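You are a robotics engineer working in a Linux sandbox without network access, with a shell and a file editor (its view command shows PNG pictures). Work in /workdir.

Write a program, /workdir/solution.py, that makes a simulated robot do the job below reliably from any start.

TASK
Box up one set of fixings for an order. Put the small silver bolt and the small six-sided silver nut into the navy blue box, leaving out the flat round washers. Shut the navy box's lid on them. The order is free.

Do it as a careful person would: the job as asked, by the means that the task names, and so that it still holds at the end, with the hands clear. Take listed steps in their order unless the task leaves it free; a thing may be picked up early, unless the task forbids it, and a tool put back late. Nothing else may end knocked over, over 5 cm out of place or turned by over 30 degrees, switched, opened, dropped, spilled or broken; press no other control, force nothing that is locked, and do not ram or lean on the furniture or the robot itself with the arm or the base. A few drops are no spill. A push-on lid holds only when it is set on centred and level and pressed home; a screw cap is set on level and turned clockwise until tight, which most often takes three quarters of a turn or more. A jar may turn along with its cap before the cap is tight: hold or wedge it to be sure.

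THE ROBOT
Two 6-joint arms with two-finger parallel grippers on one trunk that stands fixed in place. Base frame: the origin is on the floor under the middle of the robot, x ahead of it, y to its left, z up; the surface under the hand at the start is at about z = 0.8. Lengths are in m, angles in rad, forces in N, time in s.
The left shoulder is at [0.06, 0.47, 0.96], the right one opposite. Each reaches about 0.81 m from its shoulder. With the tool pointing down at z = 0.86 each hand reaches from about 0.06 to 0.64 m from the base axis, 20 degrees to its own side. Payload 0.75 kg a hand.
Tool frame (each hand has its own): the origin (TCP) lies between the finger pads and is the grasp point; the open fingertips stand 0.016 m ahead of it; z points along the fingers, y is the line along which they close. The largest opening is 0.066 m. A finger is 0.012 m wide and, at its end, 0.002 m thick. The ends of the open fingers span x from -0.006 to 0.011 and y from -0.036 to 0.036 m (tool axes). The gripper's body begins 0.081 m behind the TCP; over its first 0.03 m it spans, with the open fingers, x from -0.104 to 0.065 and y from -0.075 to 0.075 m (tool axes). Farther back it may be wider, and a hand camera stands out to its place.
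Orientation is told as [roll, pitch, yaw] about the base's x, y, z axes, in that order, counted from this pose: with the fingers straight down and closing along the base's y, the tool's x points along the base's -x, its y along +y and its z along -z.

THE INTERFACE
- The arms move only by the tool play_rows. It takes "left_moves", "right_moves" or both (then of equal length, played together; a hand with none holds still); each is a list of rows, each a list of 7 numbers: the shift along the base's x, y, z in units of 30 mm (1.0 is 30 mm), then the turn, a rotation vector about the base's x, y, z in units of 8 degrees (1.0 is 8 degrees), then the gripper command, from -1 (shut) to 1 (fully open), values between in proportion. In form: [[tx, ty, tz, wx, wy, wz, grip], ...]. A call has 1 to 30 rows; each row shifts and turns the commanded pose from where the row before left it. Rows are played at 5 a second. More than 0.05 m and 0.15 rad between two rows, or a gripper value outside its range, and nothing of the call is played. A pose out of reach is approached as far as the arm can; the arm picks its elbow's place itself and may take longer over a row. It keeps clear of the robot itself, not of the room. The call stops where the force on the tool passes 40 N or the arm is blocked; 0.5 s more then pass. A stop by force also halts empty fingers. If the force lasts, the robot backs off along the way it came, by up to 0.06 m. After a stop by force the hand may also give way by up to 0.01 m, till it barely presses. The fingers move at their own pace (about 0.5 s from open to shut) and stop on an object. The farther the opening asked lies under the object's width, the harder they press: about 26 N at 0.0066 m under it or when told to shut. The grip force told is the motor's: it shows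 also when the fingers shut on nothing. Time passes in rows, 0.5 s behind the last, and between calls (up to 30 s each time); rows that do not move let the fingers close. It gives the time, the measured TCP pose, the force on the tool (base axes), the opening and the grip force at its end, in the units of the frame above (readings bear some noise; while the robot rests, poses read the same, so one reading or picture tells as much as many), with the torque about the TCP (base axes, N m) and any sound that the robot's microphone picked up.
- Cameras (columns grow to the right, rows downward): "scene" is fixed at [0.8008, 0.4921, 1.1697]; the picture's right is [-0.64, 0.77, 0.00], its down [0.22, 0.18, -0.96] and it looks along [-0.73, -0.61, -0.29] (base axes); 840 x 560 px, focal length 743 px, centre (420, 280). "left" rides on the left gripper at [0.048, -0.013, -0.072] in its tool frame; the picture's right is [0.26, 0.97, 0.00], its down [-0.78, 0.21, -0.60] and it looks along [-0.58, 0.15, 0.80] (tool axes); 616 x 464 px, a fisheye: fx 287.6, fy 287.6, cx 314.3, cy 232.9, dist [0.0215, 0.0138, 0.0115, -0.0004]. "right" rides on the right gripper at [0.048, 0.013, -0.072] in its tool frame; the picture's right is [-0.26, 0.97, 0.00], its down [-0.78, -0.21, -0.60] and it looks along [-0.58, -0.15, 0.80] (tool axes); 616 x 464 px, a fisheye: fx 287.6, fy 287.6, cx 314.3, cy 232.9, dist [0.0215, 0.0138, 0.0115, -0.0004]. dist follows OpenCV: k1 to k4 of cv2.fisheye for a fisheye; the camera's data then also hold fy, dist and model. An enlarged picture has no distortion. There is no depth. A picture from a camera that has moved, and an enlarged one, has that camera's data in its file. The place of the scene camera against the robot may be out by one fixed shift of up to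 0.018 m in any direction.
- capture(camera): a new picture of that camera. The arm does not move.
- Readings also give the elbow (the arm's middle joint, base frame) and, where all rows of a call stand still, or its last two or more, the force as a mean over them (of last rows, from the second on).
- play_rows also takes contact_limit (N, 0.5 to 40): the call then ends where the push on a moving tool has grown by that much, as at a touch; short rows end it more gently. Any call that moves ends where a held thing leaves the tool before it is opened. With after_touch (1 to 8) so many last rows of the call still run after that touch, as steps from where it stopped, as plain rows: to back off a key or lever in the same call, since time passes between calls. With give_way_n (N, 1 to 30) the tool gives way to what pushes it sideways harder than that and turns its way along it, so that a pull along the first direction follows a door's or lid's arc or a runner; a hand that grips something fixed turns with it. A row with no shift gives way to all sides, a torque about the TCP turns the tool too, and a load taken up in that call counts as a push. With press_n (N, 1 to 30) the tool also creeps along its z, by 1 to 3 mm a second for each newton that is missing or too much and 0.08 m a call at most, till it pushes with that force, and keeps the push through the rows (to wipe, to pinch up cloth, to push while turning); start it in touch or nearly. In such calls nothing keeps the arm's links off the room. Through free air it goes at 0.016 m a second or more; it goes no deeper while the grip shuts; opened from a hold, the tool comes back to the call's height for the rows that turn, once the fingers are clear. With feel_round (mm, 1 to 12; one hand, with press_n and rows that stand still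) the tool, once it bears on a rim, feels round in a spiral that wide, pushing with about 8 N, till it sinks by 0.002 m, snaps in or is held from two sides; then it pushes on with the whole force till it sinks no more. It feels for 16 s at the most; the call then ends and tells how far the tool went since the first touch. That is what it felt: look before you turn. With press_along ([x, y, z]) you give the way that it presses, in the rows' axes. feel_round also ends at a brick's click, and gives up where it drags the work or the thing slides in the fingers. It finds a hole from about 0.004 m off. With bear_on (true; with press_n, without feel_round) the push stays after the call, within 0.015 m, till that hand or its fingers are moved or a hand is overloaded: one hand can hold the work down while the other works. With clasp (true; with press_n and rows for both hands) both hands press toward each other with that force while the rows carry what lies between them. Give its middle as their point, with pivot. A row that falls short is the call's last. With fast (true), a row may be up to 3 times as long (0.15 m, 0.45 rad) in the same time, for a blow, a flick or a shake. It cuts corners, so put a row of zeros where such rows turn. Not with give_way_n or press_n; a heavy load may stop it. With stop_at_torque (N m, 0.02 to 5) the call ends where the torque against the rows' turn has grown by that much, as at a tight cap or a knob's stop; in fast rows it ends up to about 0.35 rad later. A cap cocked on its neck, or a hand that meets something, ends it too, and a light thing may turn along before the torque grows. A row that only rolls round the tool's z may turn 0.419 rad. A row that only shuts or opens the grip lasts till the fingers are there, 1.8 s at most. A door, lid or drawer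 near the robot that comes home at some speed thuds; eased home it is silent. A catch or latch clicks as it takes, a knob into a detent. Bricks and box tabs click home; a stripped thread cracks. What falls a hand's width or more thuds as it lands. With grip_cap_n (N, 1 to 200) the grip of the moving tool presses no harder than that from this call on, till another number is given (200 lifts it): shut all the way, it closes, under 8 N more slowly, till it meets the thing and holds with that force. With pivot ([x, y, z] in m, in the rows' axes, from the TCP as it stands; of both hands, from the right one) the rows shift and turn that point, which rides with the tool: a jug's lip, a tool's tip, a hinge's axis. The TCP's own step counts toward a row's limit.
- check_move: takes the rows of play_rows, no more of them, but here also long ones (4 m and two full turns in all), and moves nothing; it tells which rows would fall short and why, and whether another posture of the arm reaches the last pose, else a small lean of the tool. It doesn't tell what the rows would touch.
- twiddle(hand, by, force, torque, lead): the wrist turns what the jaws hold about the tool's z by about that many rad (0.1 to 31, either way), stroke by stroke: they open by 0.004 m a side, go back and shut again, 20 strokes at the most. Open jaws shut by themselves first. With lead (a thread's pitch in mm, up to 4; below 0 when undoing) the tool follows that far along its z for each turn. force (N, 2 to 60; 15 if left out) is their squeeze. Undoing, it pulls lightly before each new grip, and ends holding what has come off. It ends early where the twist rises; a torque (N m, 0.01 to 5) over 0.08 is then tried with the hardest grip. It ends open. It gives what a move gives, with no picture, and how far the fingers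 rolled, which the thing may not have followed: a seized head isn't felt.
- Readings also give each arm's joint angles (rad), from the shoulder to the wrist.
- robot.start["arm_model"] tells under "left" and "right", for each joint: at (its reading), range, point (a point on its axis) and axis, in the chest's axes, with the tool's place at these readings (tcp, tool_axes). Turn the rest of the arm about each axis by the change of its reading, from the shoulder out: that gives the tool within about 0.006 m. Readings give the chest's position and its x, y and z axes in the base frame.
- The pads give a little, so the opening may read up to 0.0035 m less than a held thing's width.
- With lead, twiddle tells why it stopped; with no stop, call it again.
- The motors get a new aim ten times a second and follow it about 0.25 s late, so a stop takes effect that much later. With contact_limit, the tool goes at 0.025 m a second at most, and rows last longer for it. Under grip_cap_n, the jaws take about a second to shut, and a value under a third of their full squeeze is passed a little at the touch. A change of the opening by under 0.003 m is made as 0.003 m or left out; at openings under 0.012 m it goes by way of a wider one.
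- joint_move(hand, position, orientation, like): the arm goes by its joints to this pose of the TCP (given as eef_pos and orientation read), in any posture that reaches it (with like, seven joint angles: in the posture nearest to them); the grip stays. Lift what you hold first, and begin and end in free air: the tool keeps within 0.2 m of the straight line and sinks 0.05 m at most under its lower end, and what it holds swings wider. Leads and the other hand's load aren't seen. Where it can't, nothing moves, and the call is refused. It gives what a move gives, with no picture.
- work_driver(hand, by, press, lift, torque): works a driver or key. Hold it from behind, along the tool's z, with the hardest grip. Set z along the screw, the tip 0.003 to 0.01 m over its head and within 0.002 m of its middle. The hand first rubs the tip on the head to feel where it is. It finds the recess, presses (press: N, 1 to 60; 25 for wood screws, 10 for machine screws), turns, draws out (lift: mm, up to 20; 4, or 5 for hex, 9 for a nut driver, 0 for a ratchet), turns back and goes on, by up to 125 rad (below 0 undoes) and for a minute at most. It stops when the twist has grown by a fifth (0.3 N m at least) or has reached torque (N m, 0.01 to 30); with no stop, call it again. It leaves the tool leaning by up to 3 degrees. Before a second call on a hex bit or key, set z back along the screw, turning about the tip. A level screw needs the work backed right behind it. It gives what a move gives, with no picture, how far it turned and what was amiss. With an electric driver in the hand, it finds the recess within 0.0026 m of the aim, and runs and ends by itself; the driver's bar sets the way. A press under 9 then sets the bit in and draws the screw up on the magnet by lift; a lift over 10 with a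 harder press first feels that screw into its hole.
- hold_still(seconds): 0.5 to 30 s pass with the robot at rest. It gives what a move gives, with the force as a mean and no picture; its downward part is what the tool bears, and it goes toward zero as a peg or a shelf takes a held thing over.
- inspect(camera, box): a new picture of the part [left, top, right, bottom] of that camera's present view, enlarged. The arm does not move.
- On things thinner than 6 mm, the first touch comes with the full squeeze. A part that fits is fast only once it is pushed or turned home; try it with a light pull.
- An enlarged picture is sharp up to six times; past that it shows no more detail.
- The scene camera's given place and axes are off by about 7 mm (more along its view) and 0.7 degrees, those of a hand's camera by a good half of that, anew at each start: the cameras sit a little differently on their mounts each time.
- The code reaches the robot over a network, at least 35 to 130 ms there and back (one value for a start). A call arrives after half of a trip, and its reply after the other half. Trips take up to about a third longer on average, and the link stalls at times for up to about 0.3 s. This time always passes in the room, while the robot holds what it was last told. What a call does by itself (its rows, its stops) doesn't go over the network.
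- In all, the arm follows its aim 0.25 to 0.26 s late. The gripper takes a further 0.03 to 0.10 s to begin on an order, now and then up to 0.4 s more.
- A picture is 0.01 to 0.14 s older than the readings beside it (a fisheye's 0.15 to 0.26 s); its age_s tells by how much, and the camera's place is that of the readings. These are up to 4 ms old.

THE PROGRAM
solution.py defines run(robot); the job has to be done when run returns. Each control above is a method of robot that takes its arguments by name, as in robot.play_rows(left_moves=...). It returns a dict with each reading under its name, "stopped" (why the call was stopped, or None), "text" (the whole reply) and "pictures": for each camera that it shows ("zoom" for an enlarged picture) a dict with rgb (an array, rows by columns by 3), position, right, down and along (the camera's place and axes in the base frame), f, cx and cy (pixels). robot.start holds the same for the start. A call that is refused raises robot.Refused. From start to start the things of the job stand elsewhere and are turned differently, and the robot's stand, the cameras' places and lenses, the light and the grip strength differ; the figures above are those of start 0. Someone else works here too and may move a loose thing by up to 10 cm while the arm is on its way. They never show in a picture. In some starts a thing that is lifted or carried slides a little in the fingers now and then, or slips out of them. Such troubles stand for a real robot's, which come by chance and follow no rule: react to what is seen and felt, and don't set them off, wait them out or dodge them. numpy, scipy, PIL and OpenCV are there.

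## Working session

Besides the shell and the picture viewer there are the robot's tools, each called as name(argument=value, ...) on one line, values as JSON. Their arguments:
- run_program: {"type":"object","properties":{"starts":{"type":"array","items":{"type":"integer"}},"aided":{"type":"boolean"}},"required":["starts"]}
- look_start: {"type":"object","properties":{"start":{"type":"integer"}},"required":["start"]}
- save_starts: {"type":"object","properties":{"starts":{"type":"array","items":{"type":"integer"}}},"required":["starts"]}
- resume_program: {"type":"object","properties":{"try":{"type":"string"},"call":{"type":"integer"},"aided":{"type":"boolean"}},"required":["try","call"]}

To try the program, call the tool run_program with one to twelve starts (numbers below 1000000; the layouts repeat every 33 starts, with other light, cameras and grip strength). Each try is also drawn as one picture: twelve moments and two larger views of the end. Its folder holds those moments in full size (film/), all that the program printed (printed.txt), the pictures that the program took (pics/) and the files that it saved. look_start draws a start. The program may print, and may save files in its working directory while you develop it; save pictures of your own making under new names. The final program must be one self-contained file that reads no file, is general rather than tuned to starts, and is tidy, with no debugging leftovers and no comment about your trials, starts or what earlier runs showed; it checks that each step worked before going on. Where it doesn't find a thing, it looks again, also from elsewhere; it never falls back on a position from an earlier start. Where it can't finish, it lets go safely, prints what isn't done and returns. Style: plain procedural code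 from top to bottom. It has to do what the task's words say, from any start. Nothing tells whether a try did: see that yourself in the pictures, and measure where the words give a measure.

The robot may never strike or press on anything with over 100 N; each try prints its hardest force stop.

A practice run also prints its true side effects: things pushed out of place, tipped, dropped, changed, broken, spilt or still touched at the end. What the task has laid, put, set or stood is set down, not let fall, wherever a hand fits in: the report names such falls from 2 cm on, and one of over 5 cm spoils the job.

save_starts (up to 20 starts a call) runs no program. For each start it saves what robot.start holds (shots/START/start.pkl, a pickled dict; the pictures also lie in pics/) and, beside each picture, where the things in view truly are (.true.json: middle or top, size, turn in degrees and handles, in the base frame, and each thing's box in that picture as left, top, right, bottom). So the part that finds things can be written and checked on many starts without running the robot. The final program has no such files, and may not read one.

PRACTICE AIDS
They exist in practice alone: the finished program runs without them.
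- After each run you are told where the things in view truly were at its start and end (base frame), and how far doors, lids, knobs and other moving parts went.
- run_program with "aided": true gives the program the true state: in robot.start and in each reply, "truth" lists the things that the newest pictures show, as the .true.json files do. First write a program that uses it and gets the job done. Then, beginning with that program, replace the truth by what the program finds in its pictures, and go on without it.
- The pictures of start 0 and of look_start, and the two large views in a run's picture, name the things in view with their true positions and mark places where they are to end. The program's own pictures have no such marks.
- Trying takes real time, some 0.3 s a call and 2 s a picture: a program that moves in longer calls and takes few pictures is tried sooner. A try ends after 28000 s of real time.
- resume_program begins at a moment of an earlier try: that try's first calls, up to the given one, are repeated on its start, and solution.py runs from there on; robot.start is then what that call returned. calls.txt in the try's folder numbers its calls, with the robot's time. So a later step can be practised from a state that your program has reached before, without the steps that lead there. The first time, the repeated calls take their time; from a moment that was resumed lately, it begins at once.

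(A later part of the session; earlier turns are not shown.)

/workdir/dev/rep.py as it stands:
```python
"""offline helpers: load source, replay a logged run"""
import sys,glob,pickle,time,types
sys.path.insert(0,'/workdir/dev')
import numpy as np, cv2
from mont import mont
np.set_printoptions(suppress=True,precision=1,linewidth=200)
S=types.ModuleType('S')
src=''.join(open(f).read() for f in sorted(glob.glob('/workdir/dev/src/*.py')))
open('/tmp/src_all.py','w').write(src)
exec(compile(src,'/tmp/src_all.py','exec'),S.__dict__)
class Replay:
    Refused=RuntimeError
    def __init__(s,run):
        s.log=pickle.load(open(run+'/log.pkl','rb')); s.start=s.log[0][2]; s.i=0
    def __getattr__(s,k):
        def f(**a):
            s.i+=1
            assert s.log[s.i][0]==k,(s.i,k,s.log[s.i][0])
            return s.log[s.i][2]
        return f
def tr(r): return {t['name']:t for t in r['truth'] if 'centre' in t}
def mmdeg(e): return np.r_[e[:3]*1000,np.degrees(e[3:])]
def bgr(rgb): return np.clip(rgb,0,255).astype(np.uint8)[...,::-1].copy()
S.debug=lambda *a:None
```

```bash
cd /workdir; cat dev/src/50* dev/src/60*; cat dev/summ.py dev/ed.py
```

```text
# ---------------------------------------------------------------- steering the hands

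def move(robot, arm, poses, step=0.025):
    """Go through true poses, without making up for the joints' lag."""
    expect_error(arm, poses[-1])
    corners = [arm["aim"] + arm["error"], *poses]
    way = np.vstack([between(a, b, 0.9 * step, 0.1) for a, b in zip(corners, corners[1:])])
    return play(robot, arm, in_reach(arm, way) - arm["error"], step)


def settle(robot, arm, goal, sideways, upright):
    """Nudge the hand till it reads close to the goal; the joints' friction leaves it short."""
    for _ in range(9):
        miss = goal - where(arm)
        if np.hypot(*miss[:2]) < sideways and abs(miss[2]) < upright and abs(miss[3:]).max() < 0.03:
            return True
        if miss[2] < -0.008:
            miss[2] += 0.004
        if not nudge(robot, arm, miss):
            return False
    debug("settle short", (goal - where(arm))[:3] * 1000, np.degrees(goal - where(arm))[3:])
    return np.linalg.norm((goal - where(arm))[:3]) < 3 * upright


def sink(robot, arm, goal, beyond):
    """Go down in small steps till the hand bears on something or is that far beyond the goal.

    Gives how far the command went on after the hand had stopped.
    """
    unspent = 0.0
    for _ in range(60):
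        before = where(arm)
        miss = goal - before
        if miss[2] > beyond - 0.0005 or unspent > np.interp(-miss[2], [0.002, 0.006], [0.004, 0.02]):
            break
        drop = np.clip(-0.5 * miss[2], 0.002, 0.006)
        if not nudge(robot, arm, 0.6 * miss * (1 - UP) * (miss[2] < -0.002) - drop * UP, 0.003):
            break
        gone = before[2] - where(arm)[2]
        unspent = unspent + drop - gone if gone < 0.4 * drop else 0.0
    return unspent


def rise(robot, arm, height=SAFE_Z, slant=False):
    """Lift the hand, slowly at first."""
    pose = where(arm)
    if pose[2] < height - 0.03:
        top = raised(arm, pose, height - pose[2], slant)
        move(robot, arm, [raised(arm, pose, 0.03, slant)], 0.01)
        move(robot, arm, [top], 0.02)
        if where(arm)[2] < height - 0.03 and not settle(robot, arm, top, 0.01, 0.01):
            raise RuntimeError(f"the {arm['name']} hand does not come up")


def give_room(robot, arms, worker=None):
    """Send every arm but the worker to its rest."""
    for arm in arms:
        if arm is not worker and np.linalg.norm((where(arm) - rest_pose(arm))[:3]) > 0.05:
            rise(robot, arm)
            if not any(move(robot, arm, [rest_pose(arm)], step) for step in (0.035, 0.015)):
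                raise RuntimeError(f"the {arm['name']} hand does not get out of the way")


def holds(arm):
    return arm["grip"] == 0 and 0.003 < arm["opening"] < 0.0135


# ---------------------------------------------------------------- looking round

def look_at(robot, scene, point, arms=None):
    """A view from over a point, with the best placed of these arms."""
    arm, pose = plan_look(arms or scene["arms"], point, scene["box"])
    give_room(robot, scene["arms"], arm)
    rise(robot, arm)
    if not holds(arm):
        arm["grip"] = FULL_OPEN
    move(robot, arm, [pose], 0.035)
    play(robot, arm, [], rest=2)
    return look(robot, arm, scene["grain"])


def find_box(robot, scene):
    """Find the box afresh, from more and more views."""
    views = []
    for _ in range(3):
        near = np.clip(scene["box"][:2], WORK_AREA[0] + 0.07, WORK_AREA[1] - 0.07)
        views += [look_at(robot, scene, near + offset, [arm])
                  for arm in scene["arms"] for offset in ([-0.07, 0], [0.07, 0])]
        scene["box"], fit = fit_box(views, scene["grain"])
        debug("box afresh", scene["box"], fit)
        if fit > 0.6:
            return
        views = views[-2:]
    raise RuntimeError("the navy box is not to be seen")


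def box_stayed(robot, scene, view):
    """Whether a view agrees with where the box is thought to be. If not, the box is found afresh.

    One view places the box less well than several, so each false alarm widens the slack.
    """
    box = scene["box"]
    seen, fit = fit_box([view], scene["grain"], box)
    debug("box check", (seen - box)[:2] * 1000, np.degrees(seen - box)[2:], round(box_shift(seen, box) * 1000, 1), fit)
    if max(box_shift(seen, box) / (0.007 if fit > 0.75 else 0.012), fit / -0.4) < scene["slack"]:
        return True
    find_box(robot, scene)
    if box_shift(scene["box"], box) < 0.005:
        scene["slack"] *= 1.6
    return False


def checked_view(robot, scene, point, arms):
    """A view from over a point, with the box's place brought up to date."""
    view = look_at(robot, scene, point, arms)
    return view if box_stayed(robot, scene, view) else look_at(robot, scene, point, arms)


def leads_in(views, box):
    """Places where several views show something small and silvery, the nearest first."""
    spots = np.reshape([spot for view in views for spot in spots_in(view, box)], (-1, 3))
    leads = []
    while len(spots):
        close = np.linalg.norm(spots[:, None] - spots, axis=2) < 0.012
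        group = close[close.sum(1).argmax()]
        if group.sum() > 1:
            leads.append(spots[group].mean(0))
        spots = spots[~group]
    return sorted(leads, key=np.linalg.norm)


def find_part(robot, scene, kinds):
    """A part of one of these kinds outside the box, and the small things round it, or None.

    It is looked for at the leads, then all over the work area.
    """
    sweep = [(np.array([x, SIDE[arm["name"]] * y, TABLE]), [arm]) for arm in scene["arms"]
             for x, y in ((0.22, 0.2), (0.22, 0.02), (0.36, -0.04), (0.38, 0.12), (0.5, 0.08), (0.48, 0.27))]
    for point, arms in [(lead, None) for lead in scene["leads"]] + sweep:
        view = checked_view(robot, scene, point, arms)
        spots = sorted(spots_in(view, scene["box"]), key=lambda spot: np.linalg.norm(spot - point))
        debug("spots", point, spots)
        for spot in spots + [point] * (arms is None):
            if in_box(spot, scene["box"]) or np.linalg.norm(spot - point) > 0.14:
                continue
            for part in parts_round(robot, view, np.r_[spot[:2], TABLE], 0.022, part_shapes()):
                sure = part["kind"] in kinds and part["fit"] > 0.72
                if sure and in_sight(view, part["at"], scene["box"]) and not in_box(part["at"], scene["box"]):
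                    return part, [other for other in spots if np.linalg.norm(other - part["at"]) > 0.014]
    return None


def packed_parts(robot, scene, kinds):
    """The parts of these kinds that show in the box, by kind."""
    packed = {}
    for arms in (None, *([arm] for arm in scene["arms"])):
        if all(kind in packed for kind in kinds):
            break
        view = checked_view(robot, scene, scene["box"], arms)
        box = scene["box"]
        for part in parts_round(robot, view, np.r_[box[:2], BOX_FLOOR], 0.085, part_shapes()):
            sure = part["kind"] in kinds and part["fit"] - part["doubt"] > 0.58
            if sure and in_box(part["at"], box) and in_sight(view, part["at"], box):
                packed[part["kind"]] = part
    return packed


# ---------------------------------------------------------------- handling

def come_over(robot, scene, arm, part, grasp):
    """Bring the open fingers just over a part. Gives the part as last seen, or None if things have moved."""
    goal, slant = grasp["pose"].copy(), grasp["slant"]
    give_room(robot, scene["arms"], arm)
    rise(robot, arm)
    arm["grip"] = 0.045
    move(robot, arm, [raised(arm, goal, SAFE_Z - TABLE, slant)], 0.035)
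    if not box_stayed(robot, scene, look(robot, arm, scene["grain"])):
        return None
    arm["grip"] = grasp["opening"]
    if not move(robot, arm, [raised(arm, goal, 0.07, slant)], 0.02):
        return None
    look(robot, arm, scene["grain"])
    seen = None
    for height in (0.035, 0.011, 0.011, 0.011):
        if not settle(robot, arm, raised(arm, goal, height, slant), 0.001 + height / 30, height / 4):
            return None
        found = parts_round(robot, look(robot, arm, scene["grain"]), part["at"], 0.022, [part])
        if found and found[0]["fit"] > (0.75 if seen else 0.6):
            seen = found[0]
        if not seen or np.linalg.norm(seen["at"] - part["at"]) > 0.006:
            return None
        if abs(wrap(seen["yaw"] - part["yaw"], np.radians(part["period"]))) > 0.3:
            return None
        goal[:3] = grasp["pose"][:3] + seen["at"] - part["at"]
        miss = (raised(arm, goal, where(arm)[2] - goal[2], slant) - where(arm))[:3] @ spin(goal[5])
        debug("hand off", (where(arm) - goal)[:3] * 1000)
        if height < 0.02 and abs(miss[0]) < 0.002 and abs(miss[1]) < grasp["opening"] / 8:
            break
    return seen


def take(robot, scene, arm, part, grasp):
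    """Pick a part up. Gives its corners in the hand's frame, or None."""
    seen = come_over(robot, scene, arm, part, grasp)
    if seen:
        goal = grasp["pose"] + np.r_[seen["at"] - part["at"], 0, 0, 0]
        nudge(robot, arm, sink(robot, arm, goal, 0.004) * UP)
        debug("down", (where(arm) - goal)[:3] * 1000)
        if where(arm)[2] - goal[2] < 0.005:
            set_grip(robot, arm, 0)
            debug("opening", arm["opening"])
    if holds(arm):
        load = load_of(seen, where(arm))
        load[:, 1] -= load[:, 1].mean()
        rise(robot, arm, TABLE + CARRY, grasp["slant"])
        if holds(arm):
            return load
    if where(arm)[2] < SAFE_Z - 0.03:
        set_grip(robot, arm, grasp["opening"])
        rise(robot, arm, slant=grasp["slant"])
    return None


def carry(robot, scene, arm, way):
    """Follow a way in stages, making up for the arm's sag. False if the part is lost or the box has moved."""
    start, sag = way[0], 0.0
    for stage in np.array_split(way, len(way) // 10 + 1):
        if where(arm)[2] < start[2] - 0.005 and not settle(robot, arm, start, 0.005, 0.005):
            return False
        sag = max(sag, arm["aim"][2] - arm["told"][2])
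        if not (holds(arm) and move(robot, arm, stage + sag * UP) and holds(arm)):
            return False
        if not box_stayed(robot, scene, look(robot, arm, scene["grain"])):
            return False
        start = stage[-1]
        debug("stage", (where(arm) - start)[:3] * 1000, sag * 1000)
    return True


def set_down(robot, scene, arm, load, drop, others):
    """Carry the load to the planned pose and let go. False if it was lost or the way is not as planned."""
    goal = drop["pose"]
    above = raised(arm, goal, TABLE + CARRY - goal[2])
    give_room(robot, scene["arms"], arm)
    start = raised(arm, where(arm), max(TABLE + CARRY - where(arm)[2], 0))
    if not carry(robot, scene, arm, plan_carry(arm, start, above, scene["box"], others, load)):
        return False
    for pose in (above, raised(arm, goal, 0.03), raised(arm, goal, 0.012)):
        if not (settle(robot, arm, pose, 0.002, 0.005) and holds(arm)):
            return False
    sink(robot, arm, goal, 0)
    debug("set down", (where(arm) - goal)[:3] * 1000, arm["opening"])
    if where(arm)[2] - goal[2] > 0.012:
        rise(robot, arm, where(arm)[2] + 0.05)
        return False
    set_grip(robot, arm, RELEASE)
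    return True


def deliver(robot, scene, arm, load, direct, others):
    """Set the held part down in the box, or else on the table where both hands reach it. False if it is lost."""
    for attempt in range(5):
        drop = direct and attempt < 3 and plan_into_box(arm, load, scene["box"], others)
        drop = drop or plan_handover(arm, load, scene["box"], others, scene["grain"])
        debug("drop", drop)
        if drop and set_down(robot, scene, arm, load, drop, others):
            return True
        if not holds(arm):
            return False
    raise RuntimeError("there is no way to set the part down")


def push_lid(robot, scene):
    """Ease the lid over from behind with the fingertips, and press it onto the box."""
    box, radius = scene["box"], LID_LENGTH - 0.02
    upright = max(box[3], np.pi / 2)
    behind = lid_point(box, 0, LID_LENGTH, upright) + placed([0, 0.032, 0], 0, 0, box[2])
    behind[2] = lid_point(box, 0, radius, upright)[2]
    if box[3] < 1.0:
        behind = lid_point(box, 0, radius, box[3] + 0.5)
    arc = [lid_point(box, 0, radius, angle) for angle in np.arange(box[3] + 0.2, 0.19, -0.1)]
    points = np.array([behind, *arc, lid_point(box, 0, radius, 0) + [0, 0, 0.001]])
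    arm = min(scene["arms"], key=lambda a: np.linalg.norm(points - a["shoulder"], axis=1).max())
    ahead = bearing(arm, box)
    yaw = ahead + wrap(box[2] + np.pi / 2 - ahead, np.pi)
    poses = in_reach(arm, np.c_[points, np.tile([0, 0, yaw], (len(points), 1))])
    give_room(robot, scene["arms"], arm)
    rise(robot, arm)
    arm["grip"] = 0.014
    move(robot, arm, [raised(arm, poses[0], SAFE_Z - behind[2])], 0.035)
    if not box_stayed(robot, scene, look(robot, arm, scene["grain"])):
        return
    if move(robot, arm, poses[:1], 0.012) and move(robot, arm, poses[1:-1], 0.005):
        sink(robot, arm, poses[-1], 0.005)
        debug("lid down", (where(arm) - poses[-1])[:3] * 1000)
    find_box(robot, scene)


# ---------------------------------------------------------------- the job

def pack_parts(robot, scene):
    """Bring parts to the box till a look into it shows the bolt and the nut."""
    lifted, packed, vain_searches = [], {}, 0
    for _ in range(20):
        found = find_part(robot, scene, scene["missing"])
        if found:
            part, others = found[0], found[1] + [inside["at"] for inside in packed.values()]
            plan = plan_transfer(scene["arms"], part, scene["box"], others, lifted.count(part["kind"]))
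            if not plan:
                raise RuntimeError(f"neither hand can get at the {part['kind']}")
            arm, grasp, direct = plan
            debug(arm["name"], grasp, direct)
            leads = [lead for lead in scene["leads"] if np.linalg.norm(lead - part["at"]) > 0.02]
            load = take(robot, scene, arm, part, grasp)
            if load is None:
                scene["leads"] = [part["at"]] + leads
                continue
            lifted.append(part["kind"])
            arrived = deliver(robot, scene, arm, load, direct, others)
            end = np.r_[where(arm)[:2], TABLE]
            if not arrived:
                print(f"The {part['kind']} slipped out on the way.")
                leads = [(end + part["at"]) / 2, part["at"]] + leads
            scene["leads"] = leads if in_box(end, scene["box"]) else [end] + leads
            if arrived and not in_box(end, scene["box"]):
                continue
        packed = packed_parts(robot, scene, lifted if found else PARTS)
        scene["missing"] = [kind for kind in PARTS if kind not in packed]
        if not scene["missing"]:
            return
        vain_searches += not found
        if vain_searches == 2:
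            raise RuntimeError("a part is nowhere to be seen")
    raise RuntimeError("too many attempts have failed")


def shut_lid(robot, scene):
    for _ in range(6):
        push_lid(robot, scene)
        if scene["box"][3] < 0.08:
            return
    raise RuntimeError("the lid does not stay shut")


def withdraw(robot, arms):
    """Set down whatever is still held, and take both hands out of the way."""
    for arm in arms:
        if holds(arm):
            ground = raised(arm, where(arm), TABLE + 0.006 - where(arm)[2])
            nudge(robot, arm, sink(robot, arm, ground, 0) * UP)
            set_grip(robot, arm, RELEASE)
    give_room(robot, arms)


def run(robot):
    arms = [make_arm(robot.start, name) for name in SIDE]
    scene = {"arms": arms, "missing": list(PARTS), "slack": 1.0}
    try:
        views = survey(robot, arms)
        scene["grain"] = map_table(views)
        scene["box"], fit = fit_box(views, scene["grain"])
        debug("box", scene["box"], fit)
        if fit < 0.6:
            find_box(robot, scene)
        scene["leads"] = leads_in(views, scene["box"])
        debug("leads", scene["leads"])
        pack_parts(robot, scene)
        shut_lid(robot, scene)
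        print("The bolt and the nut are in the navy box, and its lid is shut.")
    except (RuntimeError, robot.Refused) as trouble:
        undone = [f"the {kind} is not in the box" for kind in scene["missing"]] + ["the lid is not shut"]
        print(f"Not done ({trouble}): {', '.join(undone)}.")
    try:
        withdraw(robot, arms)
    except robot.Refused as trouble:
        print(f"The hands are not clear ({trouble}).")
import sys,re,glob; sys.path.insert(0,'/workdir/dev')
from rep import *
def clean(l): return re.sub(r' +',' ',re.sub(r'(\.\d{3})\d*',r'\1',re.sub(r'array|np.float\d\d','',l))).strip()
for run in sorted(glob.glob('/workdir/runs/'+sys.argv[1]+'_start*'),key=lambda r:int(r.split('start')[1])):
    out=[]
    for l in open(run+'/debug.txt'):
        l=clean(l); w=l.split(' '); nums=[float(x) for x in re.findall(r'-?\d+\.?\d*',l)]
        if w[1]=='box' and w[2]=='check':
            if nums[-2]>=6 or nums[-1]<0: out.append(f'{w[0]}:BOXCHK({nums[-2]},{nums[-1]:.2f})')
        elif w[1]=='box': out.append(f'{w[0]}:box{nums[-1]:.2f}/{nums[-2]:.2f}')
        elif w[1] in('left','right'): out.append(f'| {w[0]}:{w[1][0].upper()} c{nums[-1]:.1f} {"" if w[-1]=="True" else "relay"}')
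        elif w[1]=='parts': out.append('['+' '.join(k[0]+p[0]+':'+f[1:] for k,p,f in re.findall(r"\('(\w+)', (\d+),.*?\), ([\d.]+)\)",l))+']')
        elif w[1]=='down': out.append('down(%.0f,%.0f,%.1f)'%tuple(nums[1:4]))
        elif w[1]=='opening': out.append('o%.0f'%(nums[1]*1000))
        elif w[1]=='drop': out.append(f'drop c{nums[-1]:.1f}')
        elif w[1]=='set': out.append('set(%.0f,%.0f,%.0f)'%tuple(nums[1:4]))
        elif w[1]=='stage': out.append('s(%.0f,%.0f,%.0f)'%tuple(nums[1:4]))
        elif w[1]=='lid': out.append('lid(%.0f,%.0f,%.0f)'%tuple(nums[1:4]))
        elif w[1] in('hand','spots','leads'): pass
        else: out.append('<'+l[:70]+'>')
    print(run.split('/')[-1],' '.join(out))
    # unexplained jumps
    log=pickle.load(open(run+'/log.pkl','rb')); last={}; ev=[]
    for i,(k,a,r) in enumerate(log):
        T=tr(r) if 'truth' in r and k!='play_rows' else {}
        for n in('bolt','nut','navy box'):
            if n in T:
                c=np.array(T[n]['centre'])
                if n not in last or np.linalg.norm(c-last[n])>(0.002 if n=='navy box' else 0.008): ev.append(f"{i}:{n[-3:]}{(c*1000).round().astype(int).tolist()}".replace(' ','')); last[n]=c
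    if len(sys.argv)>2: print('    ',*ev)
def sub(path,old,new):
    path='/workdir/dev/src/'+path
    s=open(path).read(); assert s.count(old)==1,(path,old,s.count(old)); open(path,'w').write(s.replace(old,new))
def func(path,name,new):
    import re
    path='/workdir/dev/src/'+path
    s=open(path).read(); i=s.index('\ndef '+name+'(')+1
    m=re.search(r'\n\n\n(def |# ---)',s[i:]); j=i+m.start()+1 if m else len(s)
    open(path,'w').write(s[:i]+new.strip('\n')+'\n'+s[j:])
B,C,F,P,A,R='10_base.py','20_calib.py','30_find.py','40_plan.py','50_act.py','60_run.py'
```

run_program(starts=[34,38,40,33,35,36], aided=true)

```text
start 34: the program ran to its end; ended at 301 s after 195 calls; force stops 0; side effects: none; picture: runs/014_start34/film.png
truly, at the start (base frame, m): bolt middle [0.4, 0.09, 0.804], turned -90.0 degrees; navy box top [0.359, -0.094, 0.803], turned 47.0 degrees; nut middle [0.473, 0.068, 0.802], turned -48.0 degrees; navy box lid middle [0.313, -0.052, 0.882], turned to 110.0 degrees (shut 0.0, open 150.0); navy box middle [0.359, -0.094, 0.818], turned 47.0 degrees; cardboard offcut middle [0.525, -0.35, 0.801], turned -80.0 degrees; small zip bag middle [0.642, -0.133, 0.81], its own corners [[0.617, -0.182, 0.81], [0.676, -0.176, 0.811], [0.667, -0.086, 0.81], [0.608, -0.092, 0.809]], 100% lying open; small zip bag middle [0.642, -0.126, 0.807], its own corners [[0.615, -0.174, 0.807], [0.675, -0.17, 0.808], [0.669, -0.081, 0.808], [0.609, -0.085, 0.807]], 100% lying open; cardboard offcut middle [0.586, -0.352, 0.801], turned 15.0 degrees; small zip bag middle [0.642, -0.119, 0.805], its own corners [[0.609, -0.164, 0.805], [0.669, -0.168, 0.806], [0.675, -0.078, 0.805], [0.615, -0.074, 0.805]], 100% lying open; small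 zip bag middle [0.642, -0.113, 0.804], its own corners [[0.616, -0.162, 0.803], [0.676, -0.157, 0.803], [0.668, -0.067, 0.804], [0.609, -0.072, 0.804]], 100% lying open; small zip bag middle [0.642, -0.106, 0.802], its own corners [[0.612, -0.153, 0.802], [0.672, -0.153, 0.802], [0.672, -0.063, 0.803], [0.612, -0.063, 0.803]], 100% lying open; uppermost zip bag middle [0.655, -0.119, 0.814], its own corners [[0.629, -0.168, 0.816], [0.689, -0.163, 0.816], [0.681, -0.073, 0.812], [0.621, -0.079, 0.812]], 100% lying open; small zip bag middle [0.655, -0.1, 0.811], its own corners [[0.626, -0.147, 0.812], [0.686, -0.145, 0.813], [0.684, -0.055, 0.809], [0.624, -0.057, 0.809]], 100% lying open; small zip bag middle [0.655, -0.132, 0.804], its own corners [[0.63, -0.182, 0.803], [0.69, -0.175, 0.804], [0.68, -0.086, 0.804], [0.62, -0.093, 0.804]], 100% lying open; small zip bag middle [0.655, -0.126, 0.803], its own corners [[0.632, -0.176, 0.802], [0.691, -0.168, 0.803], [0.678, -0.079, 0.803], [0.619, -0.087, 0.803]], 100% lying open
truly, at the end (base frame, m): bolt middle [0.373, -0.08, 0.809], turned 46.0 degrees; navy box top [0.359, -0.094, 0.803], turned 47.0 degrees; nut middle [0.351, -0.121, 0.806], turned 23.0 degrees; navy box lid middle [0.361, -0.095, 0.837], turned to -0.0 degrees (shut 0.0, open 150.0); parcel scale tare button middle [0.519, -0.525, 0.819], slid to -0.0 (shut 0.0, open 0.002); cardboard offcut middle [0.525, -0.35, 0.801], turned -80.0 degrees; cardboard offcut middle [0.586, -0.352, 0.801], turned 15.0 degrees; parcel scale middle [0.605, -0.47, 0.809], turned -90.0 degrees; navy box middle [0.359, -0.094, 0.818], turned 47.0 degrees; box front wall middle [0.619, 0.284, 0.829], turned to 90.0 degrees (shut 90.0, open 0.0); packing slip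 middle [0.535, -0.645, 0.8], turned -87.0 degrees; box inner wall middle [0.626, 0.284, 0.83], turned to 180.0 degrees (shut 180.0, open 0.0); washer middle [0.593, 0.247, 0.801], turned -90.0 degrees; box long tuck flap B middle [0.62, 0.217, 0.83], turned to 90.0 degrees (shut 90.0, open 0.0); box side wall A middle [0.674, 0.395, 0.826], turned to 89.0 degrees (shut 90.0, open 0.0)
truly, parts that move: navy box lid turns from 0 (shut) to 150 (open) degrees: 110 at the start, -0 to 110 on the way, -0 at the end; parcel scale tare button slides from 0 (shut) to 2 (open) mm: -0 at the start, -0 to -0 on the way, -0 at the end; box side wall B turns from 90 (shut) to 0 (open) degrees: 88 at the start, 88 to 88 on the way, 88 at the end; box front wall turns from 90 (shut) to 0 (open) degrees: 90 at the start, 90 to 90 on the way, 90 at the end; box inner wall turns from 180 (shut) to 0 (open) degrees: 180 at the start, 180 to 180 on the way, 180 at the end; box lid flap B turns from 90 (shut) to 0 (open) degrees: 47 at the start, 47 to 47 on the way, 47 at the end; box long tuck flap B turns from 90 (shut) to 0 (open) degrees: 90 at the start, 90 to 90 on the way, 90 at the end; second blank lid flap A turns from 90 (shut) to 0 (open) degrees: 0 at the start, 0 to 0 on the way, 0 at the end
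The bolt and the nut are in the navy box, and its lid is shut.

start 38: the program ran to its end; ended at 239 s after 147 calls; force stops 0; side effects: none; picture: runs/014_start38/film.png
truly, at the start (base frame, m): bolt middle [0.4, 0.14, 0.804], turned -90.0 degrees; navy box top [0.394, -0.08, 0.803], turned -82.0 degrees; nut middle [0.251, 0.08, 0.802], turned 152.0 degrees; navy box lid middle [0.456, -0.071, 0.882], turned to 110.0 degrees (shut 0.0, open 150.0); navy box middle [0.394, -0.08, 0.818], turned -82.0 degrees; cardboard offcut middle [0.525, -0.3, 0.801], turned -80.0 degrees; cardboard offcut middle [0.586, -0.302, 0.801], turned 15.0 degrees; small zip bag middle [0.642, -0.083, 0.81], its own corners [[0.617, -0.132, 0.81], [0.676, -0.126, 0.811], [0.667, -0.036, 0.81], [0.608, -0.042, 0.809]], 100% lying open; small zip bag middle [0.642, -0.076, 0.807], its own corners [[0.615, -0.124, 0.807], [0.675, -0.12, 0.808], [0.669, -0.031, 0.808], [0.609, -0.035, 0.807]], 100% lying open; small zip bag middle [0.642, -0.063, 0.804], its own corners [[0.616, -0.112, 0.803], [0.676, -0.107, 0.803], [0.668, -0.017, 0.804], [0.609, -0.022, 0.804]], 100% lying open; uppermost zip bag middle [0.655, -0.069, 0.814], its own corners [[0.629, -0.118, 0.816], [0.689, -0.113, 0.816], [0.681, -0.023, 0.812], [0.621, -0.029, 0.812]], 100% lying open; small zip bag middle [0.655, -0.082, 0.804], its own corners [[0.63, -0.132, 0.803], [0.69, -0.125, 0.804], [0.68, -0.036, 0.804], [0.62, -0.043, 0.804]], 100% lying open; small zip bag middle [0.655, -0.05, 0.811], its own corners [[0.626, -0.097, 0.812], [0.686, -0.095, 0.813], [0.684, -0.005, 0.809], [0.624, -0.007, 0.809]], 100% lying open; small zip bag middle [0.655, -0.043, 0.808], its own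 corners [[0.623, -0.088, 0.808], [0.683, -0.091, 0.808], [0.687, -0.001, 0.807], [0.627, 0.002, 0.807]], 100% lying open; small zip bag middle [0.655, -0.037, 0.806], its own corners [[0.625, -0.083, 0.806], [0.685, -0.083, 0.806], [0.685, 0.007, 0.804], [0.626, 0.007, 0.805]], 100% lying open; small zip bag middle [0.668, -0.063, 0.809], its own corners [[0.64, -0.11, 0.809], [0.699, -0.108, 0.809], [0.697, -0.018, 0.809], [0.637, -0.02, 0.809]], 100% lying open
truly, at the end (base frame, m): bolt middle [0.388, -0.085, 0.809], turned -98.0 degrees; navy box top [0.392, -0.079, 0.803], turned -82.0 degrees; nut middle [0.4, -0.053, 0.806], turned 99.0 degrees; navy box lid middle [0.39, -0.08, 0.837], turned to -0.0 degrees (shut 0.0, open 150.0); parcel scale tare button middle [0.519, -0.475, 0.819], slid to -0.0 (shut 0.0, open 0.002); cardboard offcut middle [0.525, -0.3, 0.801], turned -80.0 degrees; parcel scale middle [0.605, -0.42, 0.809], turned -90.0 degrees; packing slip middle [0.535, -0.595, 0.8], turned -87.0 degrees; cardboard offcut middle [0.586, -0.302, 0.801], turned 15.0 degrees; box front wall middle [0.619, 0.334, 0.829], turned to 90.0 degrees (shut 90.0, open 0.0); box inner wall middle [0.626, 0.334, 0.83], turned to 180.0 degrees (shut 180.0, open 0.0); washer middle [0.593, 0.297, 0.801], turned -90.0 degrees; navy box middle [0.392, -0.079, 0.818], turned -82.0 degrees; box long tuck flap B middle [0.62, 0.267, 0.83], turned to 90.0 degrees (shut 90.0, open 0.0)
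truly, parts that move: navy box lid turns from 0 (shut) to 150 (open) degrees: 110 at the start, -0 to 110 on the way, -0 at the end; parcel scale tare button slides from 0 (shut) to 2 (open) mm: -0 at the start, -0 to -0 on the way, -0 at the end; box side wall B turns from 90 (shut) to 0 (open) degrees: 88 at the start, 88 to 88 on the way, 88 at the end; box long tuck flap B turns from 90 (shut) to 0 (open) degrees: 90 at the start, 90 to 90 on the way, 90 at the end; box front wall turns from 90 (shut) to 0 (open) degrees: 90 at the start, 90 to 90 on the way, 90 at the end; box inner wall turns from 180 (shut) to 0 (open) degrees: 180 at the start, 180 to 180 on the way, 180 at the end; second blank lid flap A turns from 90 (shut) to 0 (open) degrees: 0 at the start, 0 to 0 on the way, 0 at the end; top blank lid flap A turns from 90 (shut) to 0 (open) degrees: 3 at the start, 3 to 3 on the way, 3 at the end
The bolt and the nut are in the navy box, and its lid is shut.

start 40: the program ran to its end; ended at 237 s after 146 calls; force stops 0; side effects: none; picture: runs/014_start40/film.png
truly, at the start (base frame, m): bolt middle [0.4, 0.09, 0.804], turned -90.0 degrees; navy box top [0.29, -0.101, 0.803], turned 47.0 degrees; nut middle [0.305, 0.044, 0.802], turned 70.0 degrees; navy box lid middle [0.244, -0.059, 0.882], turned to 110.0 degrees (shut 0.0, open 150.0); navy box middle [0.29, -0.101, 0.818], turned 47.0 degrees; cardboard offcut middle [0.525, -0.35, 0.801], turned -80.0 degrees
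truly, at the end (base frame, m): bolt middle [0.307, -0.08, 0.809], turned 13.0 degrees; navy box top [0.29, -0.101, 0.803], turned 47.0 degrees; nut middle [0.262, -0.109, 0.806], turned 100.0 degrees; navy box lid middle [0.292, -0.102, 0.837], turned to -0.0 degrees (shut 0.0, open 150.0); parcel scale tare button middle [0.519, -0.525, 0.819], slid to -0.0 (shut 0.0, open 0.002); cardboard offcut middle [0.525, -0.35, 0.801], turned -80.0 degrees; cardboard offcut middle [0.585, -0.352, 0.801], turned 15.0 degrees; navy box middle [0.29, -0.101, 0.818], turned 47.0 degrees; parcel scale middle [0.605, -0.47, 0.809], turned -90.0 degrees; box front wall middle [0.619, 0.284, 0.829], turned to 90.0 degrees (shut 90.0, open 0.0); box inner wall middle [0.626, 0.283, 0.83], turned to 180.0 degrees (shut 180.0, open 0.0); packing slip middle [0.535, -0.645, 0.8], turned -87.0 degrees; washer middle [0.593, 0.247, 0.801], turned -90.0 degrees; box long tuck flap B middle [0.62, 0.217, 0.83], turned to 90.0 degrees (shut 90.0, open 0.0)
truly, parts that move: navy box lid turns from 0 (shut) to 150 (open) degrees: 110 at the start, 0 to 110 on the way, -0 at the end; parcel scale tare button slides from 0 (shut) to 2 (open) mm: -0 at the start, -0 to -0 on the way, -0 at the end; box long tuck flap B turns from 90 (shut) to 0 (open) degrees: 90 at the start, 90 to 90 on the way, 90 at the end; box side wall B turns from 90 (shut) to 0 (open) degrees: 88 at the start, 88 to 88 on the way, 88 at the end; box front wall turns from 90 (shut) to 0 (open) degrees: 90 at the start, 90 to 90 on the way, 90 at the end; box inner wall turns from 180 (shut) to 0 (open) degrees: 180 at the start, 180 to 180 on the way, 180 at the end; box lid flap B turns from 90 (shut) to 0 (open)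 degrees: 47 at the start, 47 to 47 on the way, 47 at the end; second blank short tuck flap A turns from 90 (shut) to 0 (open) degrees: -0 at the start, -0 to -0 on the way, -0 at the end
The bolt and the nut are in the navy box, and its lid is shut.

start 33: the program ran to its end; ended at 315 s after 198 calls; force stops 0; side effects: none; picture: runs/014_start33/film.png
truly, at the start (base frame, m): bolt middle [0.4, 0.14, 0.804], turned -90.0 degrees; navy box top [0.372, -0.074, 0.803], turned 59.0 degrees; nut middle [0.223, 0.201, 0.802], turned 18.0 degrees; navy box lid middle [0.319, -0.042, 0.882], turned to 110.0 degrees (shut 0.0, open 150.0); navy box middle [0.372, -0.074, 0.818], turned 59.0 degrees; cardboard offcut middle [0.525, -0.3, 0.801], turned -80.0 degrees; small zip bag middle [0.642, -0.083, 0.81], its own corners [[0.617, -0.132, 0.81], [0.676, -0.126, 0.811], [0.667, -0.036, 0.81], [0.608, -0.042, 0.809]], 100% lying open; cardboard offcut middle [0.585, -0.302, 0.801], turned 15.0 degrees; small zip bag middle [0.642, -0.076, 0.807], its own corners [[0.615, -0.125, 0.807], [0.675, -0.12, 0.808], [0.669, -0.031, 0.808], [0.609, -0.035, 0.807]], 100% lying open; small zip bag middle [0.642, -0.069, 0.805], its own corners [[0.609, -0.114, 0.805], [0.669, -0.118, 0.806], [0.675, -0.028, 0.805], [0.615, -0.024, 0.805]], 100% lying open; small zip bag middle [0.642, -0.063, 0.804], its own corners [[0.616, -0.112, 0.803], [0.675, -0.107, 0.803], [0.668, -0.017, 0.804], [0.609, -0.022, 0.804]], 100% lying open; small zip bag middle [0.642, -0.056, 0.802], its own corners [[0.612, -0.103, 0.802], [0.672, -0.103, 0.802], [0.672, -0.013, 0.803], [0.612, -0.013, 0.803]], 100% lying open; uppermost zip bag middle [0.655, -0.069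, 0.814], its own corners [[0.629, -0.118, 0.816], [0.689, -0.113, 0.816], [0.681, -0.024, 0.812], [0.621, -0.029, 0.812]], 100% lying open; small zip bag middle [0.655, -0.083, 0.804], its own corners [[0.63, -0.132, 0.803], [0.69, -0.125, 0.804], [0.68, -0.036, 0.804], [0.62, -0.043, 0.804]], 100% lying open; small zip bag middle [0.655, -0.05, 0.811], its own corners [[0.626, -0.097, 0.812], [0.686, -0.095, 0.813], [0.684, -0.006, 0.809], [0.624, -0.007, 0.809]], 100% lying open; small zip bag middle [0.655, -0.043, 0.808], its own corners [[0.623, -0.088, 0.808], [0.683, -0.091, 0.808], [0.687, -0.001, 0.807], [0.627, 0.002, 0.807]], 100% lying open
truly, at the end (base frame, m): bolt middle [0.361, -0.092, 0.809], turned 79.0 degrees; navy box top [0.372, -0.074, 0.803], turned 59.0 degrees; nut middle [0.398, -0.06, 0.806], turned -3.0 degrees; navy box lid middle [0.373, -0.075, 0.839], turned to 2.2 degrees (shut 0.0, open 150.0); parcel scale tare button middle [0.519, -0.475, 0.819], slid to -0.0 (shut 0.0, open 0.002); cardboard offcut middle [0.525, -0.3, 0.801], turned -80.0 degrees; packing slip middle [0.535, -0.595, 0.8], turned -87.0 degrees; parcel scale middle [0.605, -0.42, 0.809], turned -90.0 degrees; cardboard offcut middle [0.585, -0.302, 0.801], turned 15.0 degrees; box front wall middle [0.619, 0.334, 0.829], turned to 90.0 degrees (shut 90.0, open 0.0); box inner wall middle [0.626, 0.333, 0.83], turned to 180.0 degrees (shut 180.0, open 0.0); washer middle [0.593, 0.297, 0.801], turned -90.0 degrees; box long tuck flap B middle [0.62, 0.267, 0.83], turned to 90.0 degrees (shut 90.0, open 0.0); navy box middle [0.372, -0.074, 0.818], turned 59.0 degrees; marker pen middle [0.615, -0.595, 0.809], turned -82.0 degrees
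truly, parts that move: navy box lid turns from 0 (shut) to 150 (open) degrees: 110 at the start, 2.2 to 110 on the way, 2.2 at the end; box side wall B turns from 90 (shut) to 0 (open) degrees: 88 at the start, 88 to 88 on the way, 88 at the end; box front wall turns from 90 (shut) to 0 (open) degrees: 90 at the start, 90 to 90 on the way, 90 at the end; box inner wall turns from 180 (shut) to 0 (open) degrees: 180 at the start, 180 to 180 on the way, 180 at the end; box long tuck flap B turns from 90 (shut) to 0 (open) degrees: 90 at the start, 90 to 90 on the way, 90 at the end; top blank lid flap A turns from 90 (shut) to 0 (open) degrees: 3 at the start, 3 to 3 on the way, 3 at the end; second blank short tuck flap A turns from 90 (shut) to 0 (open) degrees: -0 at the start, -0 to -0 on the way, -0 at the end; third blank short tuck flap A turns from 90 (shut) to 0 (open) degrees: 0 at the start, 0 to 0 on the way, 0 at the end
The bolt and the nut are in the navy box, and its lid is shut.

start 35: the program ran to its end; ended at 224 s after 148 calls; force stops 0; side effects: none; picture: runs/014_start35/film.png
truly, at the start (base frame, m): bolt middle [0.4, 0.09, 0.804], turned -90.0 degrees; navy box top [0.375, -0.135, 0.803], turned 152.0 degrees; nut middle [0.293, -0.013, 0.802], turned -161.0 degrees; navy box lid middle [0.346, -0.19, 0.882], turned to 110.0 degrees (shut 0.0, open 150.0); navy box middle [0.375, -0.135, 0.818], turned 152.0 degrees; cardboard offcut middle [0.525, -0.35, 0.801], turned -80.0 degrees; washer middle [0.593, 0.247, 0.801], turned -90.0 degrees
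truly, at the end (base frame, m): bolt middle [0.402, -0.133, 0.809], turned -31.0 degrees; navy box top [0.376, -0.134, 0.803], turned 152.0 degrees; nut middle [0.355, -0.12, 0.806], turned 177.0 degrees; navy box lid middle [0.377, -0.132, 0.837], turned to -0.0 degrees (shut 0.0, open 150.0); parcel scale tare button middle [0.519, -0.525, 0.819], slid to -0.0 (shut 0.0, open 0.002); cardboard offcut middle [0.525, -0.35, 0.801], turned -80.0 degrees; navy box middle [0.376, -0.134, 0.818], turned 152.0 degrees; cardboard offcut middle [0.586, -0.352, 0.801], turned 15.0 degrees; parcel scale middle [0.605, -0.47, 0.809], turned -90.0 degrees; box front wall middle [0.619, 0.284, 0.829], turned to 90.0 degrees (shut 90.0, open 0.0); box inner wall middle [0.626, 0.284, 0.83], turned to 180.0 degrees (shut 180.0, open 0.0); packing slip middle [0.535, -0.645, 0.8], turned -87.0 degrees; washer middle [0.593, 0.247, 0.801], turned -90.0 degrees; box long tuck flap B middle [0.62, 0.217, 0.83], turned to 90.0 degrees (shut 90.0, open 0.0); box side wall A middle [0.674, 0.395, 0.826], turned to 89.0 degrees (shut 90.0, open 0.0)
truly, parts that move: navy box lid turns from 0 (shut) to 150 (open) degrees: 110 at the start, -0 to 110 on the way, -0 at the end; parcel scale tare button slides from 0 (shut) to 2 (open) mm: -0 at the start, -0 to -0 on the way, -0 at the end; box long tuck flap B turns from 90 (shut) to 0 (open) degrees: 90 at the start, 90 to 90 on the way, 90 at the end; box side wall B turns from 90 (shut) to 0 (open) degrees: 88 at the start, 88 to 88 on the way, 88 at the end; box front wall turns from 90 (shut) to 0 (open) degrees: 90 at the start, 90 to 90 on the way, 90 at the end; box inner wall turns from 180 (shut) to 0 (open) degrees: 180 at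 the start, 180 to 180 on the way, 180 at the end; box lid flap B turns from 90 (shut) to 0 (open) degrees: 47 at the start, 47 to 47 on the way, 47 at the end; second blank lid flap A turns from 90 (shut) to 0 (open) degrees: 0 at the start, 0 to 0 on the way, 0 at the end
The bolt and the nut are in the navy box, and its lid is shut.

start 36: the program ran to its end; ended at 248 s after 155 calls; force stops 0; side effects: none; picture: runs/014_start36/film.png
truly, at the start (base frame, m): bolt middle [0.4, 0.09, 0.804], turned -90.0 degrees; navy box top [0.407, -0.061, 0.803], turned -110.0 degrees; nut middle [0.296, 0.049, 0.802], turned -97.0 degrees; navy box lid middle [0.466, -0.082, 0.882], turned to 110.0 degrees (shut 0.0, open 150.0); navy box middle [0.407, -0.061, 0.818], turned -110.0 degrees; cardboard offcut middle [0.525, -0.35, 0.801], turned -80.0 degrees; cardboard offcut middle [0.586, -0.352, 0.801], turned 15.0 degrees; small zip bag middle [0.642, -0.133, 0.81], its own corners [[0.617, -0.182, 0.81], [0.676, -0.176, 0.811], [0.667, -0.086, 0.81], [0.608, -0.092, 0.809]], 100% lying open; washer middle [0.593, 0.247, 0.801], turned -90.0 degrees; small zip bag middle [0.642, -0.126, 0.807], its own corners [[0.615, -0.174, 0.807], [0.675, -0.17, 0.808], [0.669, -0.081, 0.808], [0.609, -0.085, 0.807]], 100% lying open; small zip bag middle [0.642, -0.119, 0.805], its own corners [[0.609, -0.164, 0.805], [0.669, -0.168, 0.806], [0.675, -0.078, 0.805], [0.615, -0.074, 0.805]], 100% lying open; small zip bag middle [0.642, -0.113, 0.804], its own corners [[0.616, -0.162, 0.803], [0.676, -0.157, 0.803], [0.668, -0.067, 0.804], [0.609, -0.072, 0.804]], 100% lying open; uppermost zip bag middle [0.655, -0.119, 0.814], its own corners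 [[0.629, -0.168, 0.816], [0.689, -0.163, 0.816], [0.681, -0.073, 0.812], [0.621, -0.079, 0.812]], 100% lying open; small zip bag middle [0.642, -0.106, 0.802], its own corners [[0.612, -0.153, 0.802], [0.672, -0.153, 0.802], [0.672, -0.063, 0.803], [0.612, -0.063, 0.803]], 100% lying open; small zip bag middle [0.655, -0.132, 0.804], its own corners [[0.63, -0.182, 0.803], [0.69, -0.175, 0.804], [0.68, -0.086, 0.804], [0.62, -0.093, 0.804]], 100% lying open; box front wall middle [0.619, 0.284, 0.829], turned to 90.0 degrees (shut 90.0, open 0.0)
truly, at the end (base frame, m): bolt middle [0.403, -0.099, 0.809], turned 12.0 degrees; navy box top [0.406, -0.062, 0.803], turned -109.0 degrees; nut middle [0.421, -0.044, 0.806], turned -171.0 degrees; navy box lid middle [0.404, -0.062, 0.837], turned to -0.0 degrees (shut 0.0, open 150.0); parcel scale tare button middle [0.519, -0.525, 0.819], slid to -0.0 (shut 0.0, open 0.002); cardboard offcut middle [0.525, -0.35, 0.801], turned -80.0 degrees; cardboard offcut middle [0.586, -0.352, 0.801], turned 15.0 degrees; parcel scale middle [0.605, -0.47, 0.809], turned -90.0 degrees; box front wall middle [0.619, 0.284, 0.829], turned to 90.0 degrees (shut 90.0, open 0.0); packing slip middle [0.535, -0.645, 0.8], turned -87.0 degrees; box inner wall middle [0.626, 0.284, 0.83], turned to 180.0 degrees (shut 180.0, open 0.0); washer middle [0.593, 0.247, 0.801], turned -90.0 degrees; navy box middle [0.406, -0.062, 0.818], turned -109.0 degrees; box long tuck flap B middle [0.62, 0.217, 0.83], turned to 90.0 degrees (shut 90.0, open 0.0); box side wall A middle [0.674, 0.395, 0.826], turned to 89.0 degrees (shut 90.0, open 0.0)
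truly, parts that move: navy box lid turns from 0 (shut) to 150 (open) degrees: 110 at the start, -0 to 110 on the way, -0 at the end; box front wall turns from 90 (shut) to 0 (open) degrees: 90 at the start, 90 to 90 on the way, 90 at the end; box inner wall turns from 180 (shut) to 0 (open) degrees: 180 at the start, 180 to 180 on the way, 180 at the end; box side wall B turns from 90 (shut) to 0 (open) degrees: 88 at the start, 88 to 88 on the way, 88 at the end; second blank lid flap A turns from 90 (shut) to 0 (open) degrees: 0 at the start, 0 to 0 on the way, 0 at the end; third blank lid flap A turns from 90 (shut) to 0 (open) degrees: 0 at the start, 0 to 0 on the way, 0 at the end; top blank lid flap A turns from 90 (shut) to 0 (open) degrees: 3 at the start, 3 to 3 on the way, 3 at the end; parcel scale tare button slides from 0 (shut) to 2 (open) mm: -0 at the start, -0 to -0 on the way, -0 at the end
The bolt and the nut are in the navy box, and its lid is shut.
```

```bash
cd /workdir; python3 dev/summ.py 014 t; cat dev/calls.py; tail -15 runs/014_start33/debug.txt | cut -c1-200
```

```text
014_start33 16:box0.81/1.90 [n6:.89] | 20:L c0.2  22:BOXCHK(8.0,0.72) [n6:.87] [n6:.87] down(-0,-1,0.3) o8 drop c2.9 43:BOXCHK(6.9,0.73) s(-3,5,-1) s(-3,1,7) s(-5,3,4) s(-4,4,5) s(-4,0,5) s(-3,1,5) set(1,0,-0) [n6:.94] [b1:.86] | 75:L c0.1 relay [b1:.82] [b1:.6] down(1,-1,-0.4) o4 drop c0.2 s(-0,6,6) s(2,5,6) s(2,2,15) set(-1,1,-0) [b1:.86] | 119:R c0.1  [b1:.85] [b1:.9] down(0,-0,0.1) o4 drop c0.3 s(1,-2,8) s(-4,1,7) s(-4,1,9) s(-2,2,14) s(-1,1,31) set(-0,-0,-1) [b1:.93 n6:.94] lid(1,1,2) 197:box0.86/0.00
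     0:olt[400,140,804] 0:nut[223,201,802] 0:box[372,-74,818] 43:nut[215,213,948] 45:nut[265,134,956] 47:nut[309,69,953] 49:nut[354,3,954] 51:nut[394,-58,944] 53:nut[394,-58,863] 69:nut[398,-60,806] 100:olt[346,125,881] 102:olt[283,91,881] 104:olt[240,67,875] 118:olt[238,66,804] 148:olt[236,56,958] 150:olt[273,4,957] 152:olt[317,-49,960] 154:olt[359,-94,955] 156:olt[360,-96,892] 170:olt[361,-92,809]
014_start34 16:box0.87/1.90 [b1:.88] | 20:L c0.2 relay [b1:.83] [b1:.7] down(-1,-1,0.5) o4 drop c0.2 s(-2,5,6) s(-1,5,8) s(-0,3,20) set(-0,-1,-0) [b1:.89] | 64:R c0.1  [b1:.89] [b1:.92] down(-0,1,0.5) o4 drop c0.3 s(-2,-1,3) s(-3,1,7) s(-3,3,5) s(-1,3,7) s(0,0,11) s(0,-0,30) set(0,1,-0) [b1:.93] [n6:.93] | 117:R c1.9  [n6:.7] [n6:.68] down(-1,-1,0.5) o9 drop c0.3 s(-4,0,3) s(-2,0,10) s(3,-1,16) s(-1,-2,30) set(-2,-1,-1) [n6:.89 b1:.92] lid(1,0,-0) 194:box0.93/0.00
     0:olt[400,90,804] 0:nut[473,68,802] 0:box[359,-94,818] 45:olt[344,92,880] 47:olt[282,79,882] 49:olt[236,68,879] 63:olt[236,64,805] 88:olt[229,53,953] 90:olt[265,16,956] 92:olt[301,-15,956] 94:olt[340,-45,958] 96:olt[376,-75,952] 98:olt[376,-76,890] 111:olt[373,-80,809] 145:nut[450,35,887] 147:nut[408,-30,894] 149:nut[369,-97,901] 151:nut[349,-121,885] 164:nut[350,-122,806]
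014_start35 16:box0.93/1.90 [n6:.92] | 20:R c0.0  [n6:.92] [n6:.89] down(-0,1,1.2) o9 drop c0.1 s(-6,-4,7) s(-4,-3,8) set(-1,-1,-1) [n6:.84] [b1:.88] | 70:R c2.5  [b1:.8] [] down(-0,-0,1.1) o4 drop c0.0 s(-5,-3,12) s(-3,-3,17) s(-4,-3,25) set(0,0,0) [n6:.84 b1:.88] <128 heard: thud> lid(1,1,2) 147:box0.93/0.00
     0:olt[400,90,804] 0:nut[293,-13,802] 0:box[375,-135,818] 44:nut[317,-78,863] 46:nut[352,-122,865] 64:nut[355,-121,806] 99:olt[396,19,882] 101:olt[402,-67,886] 103:olt[402,-135,878] 119:olt[401,-134,809]
014_start36 16:box0.88/1.90 [n6:.9] | 20:R c0.1  [n6:.79] [n6:.76] down(1,3,0.4) o8 drop c0.3 s(-5,-2,7) s(-6,-2,6) s(-6,-2,7) set(-0,0,-1) [n6:.93] [b1:.82] | 76:L c0.1  [b1:.79] [b1:.58] down(-0,-1,-0.2) o4 drop c0.8 s(-4,6,19) s(-3,5,18) s(-2,5,17) set(-0,-0,0) [b1:.9 n6:.93] lid(-1,-2,-1) 154:box0.79/0.00
     0:olt[400,90,804] 0:nut[296,49,802] 0:box[407,-61,818] 48:nut[331,9,864] 50:nut[376,-19,863] 52:nut[416,-44,863] 70:nut[422,-43,806] 102:olt[396,43,879] 104:olt[403,-26,879] 106:olt[409,-84,878] 127:olt[404,-98,808]
014_start38 16:box0.91/1.90 [n6:.92] | 20:R c0.1  [n6:.82] [n6:.78] down(-1,-2,0.4) o9 drop c0.2 s(-6,-3,8) s(-7,-1,12) s(-7,-0,10) set(0,-0,-0) [n6:.93] [b1:.87] | 69:L c0.0  [b1:.84] [b1:.58] down(1,-1,0.7) o4 drop c1.3 s(-5,6,17) s(-3,6,15) s(-2,7,13) set(0,0,-1) [b1:.89 n6:.93] <127 heard: thud> lid(-1,-1,-1) 146:box0.84/0.00
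     0:olt[400,140,804] 0:nut[251,80,802] 0:box[394,-80,818] 43:nut[291,28,865] 45:nut[350,-19,869] 47:nut[395,-54,867] 63:nut[402,-54,806] 98:olt[386,74,876] 100:olt[387,-6,875] 102:olt[387,-74,873] 120:olt[389,-85,809] 136:box[392,-79,818]
014_start40 16:box0.92/1.91 [n6:.95] | 20:R c2.9  [n6:.86] [n6:.81] down(-0,-1,1.6) o10 drop c0.3 s(-1,-0,5) s(0,-4,11) s(0,-4,15) s(-4,-2,30) set(0,-0,-1) [n6:.87] [b1:.9] | 75:R c2.3  [b1:.8] [b1:.68] down(0,1,1.6) o4 drop c0.1 s(-1,-4,7) s(0,-6,10) s(1,-5,16) s(-1,-4,36) set(-1,-0,0) [n6:.86 b1:.91] lid(2,1,1) 145:box0.95/0.00
     0:olt[400,90,804] 0:nut[305,44,802] 0:box[290,-101,818] 48:nut[298,26,936] 50:nut[283,-45,940] 52:nut[264,-114,944] 54:nut[261,-112,885] 69:nut[262,-109,806] 98:olt[384,56,907] 100:olt[353,-2,909] 102:olt[321,-59,915] 104:olt[305,-83,889] 116:olt[307,-80,809]
import sys; sys.path.insert(0,'/workdir/dev')
from rep import *
np.set_printoptions(suppress=True,precision=1,linewidth=220)
log=pickle.load(open('/workdir/runs/'+sys.argv[1]+'/log.pkl','rb'))
for i,(k,a,r) in enumerate(log):
    if int(sys.argv[2])<=i<=int(sys.argv[3]):
        if k=='play_rows':
            n=list(a)[0]; h=n.split('_')[0]; rows=np.array(a[n])
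            print(i,h[0],f"t={r['t']:.0f} n={len(rows)} d={rows[:,:3].sum(0)*30} w={rows[:,3:6].sum(0)*8} ->",np.array(r[h+'_eef_pos'])*1000,'F',np.array(r[h+'_wrist_force']),'o',r[h+'_opening'],r['stopped'] or '',*[l for l in r['text'].split('\n') if 'heard' in l])
        else:
            T=tr(r) if 'truth' in r else {}
            print(i,k,{n:(T[n]['centre'],T[n].get('yaw')) for n in ('bolt','nut','navy box') if n in T} if k=='capture' else '')
148 stage [ 0.8969 -2.035   7.9915] 23.546057161419775
150 box check [1. 1.] [0. 0.] 1.4 0.7904298409339783
150 stage [-3.895   1.3608  7.049 ] 23.546057161419775
152 box check [0.5 1. ] [-0.4297  0.    ] 1.4 0.8745105334630837
152 stage [-3.9774  1.0218  9.2147] 23.546057161419775
154 box check [0. 0.] [0. 0.] 0.0 0.8903786804377476
154 stage [-1.6798  2.4162 14.2713] 23.546057161419775
156 box check [ 1.  -0.5] [0. 0.] 1.1 0.8777629884240228
156 stage [-0.9222  0.6282 31.0638] 23.546057161419775
164 set down [-0.0354 -0.3343 -1.3445] 0.0046
170 box check [0. 0.] [0. 0.] 0.0 0.8827838302812724
171 parts [('bolt', 180, array([ 0.3628, -0.0921,  0.804 ]), np.float64(5.67), 0.93), ('nut', 60, array([ 0.3967, -0.0581,  0.804 ]), np.float64(2.12), 0.94)]
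173 box check [ 0. -3.] [0. 0.] 3.0 0.5477844874391966
181 lid down [0.9339 0.8746 1.6831]
197 box afresh [ 0.3755 -0.0755  4.1649  0.    ] 0.8586397362202397
```

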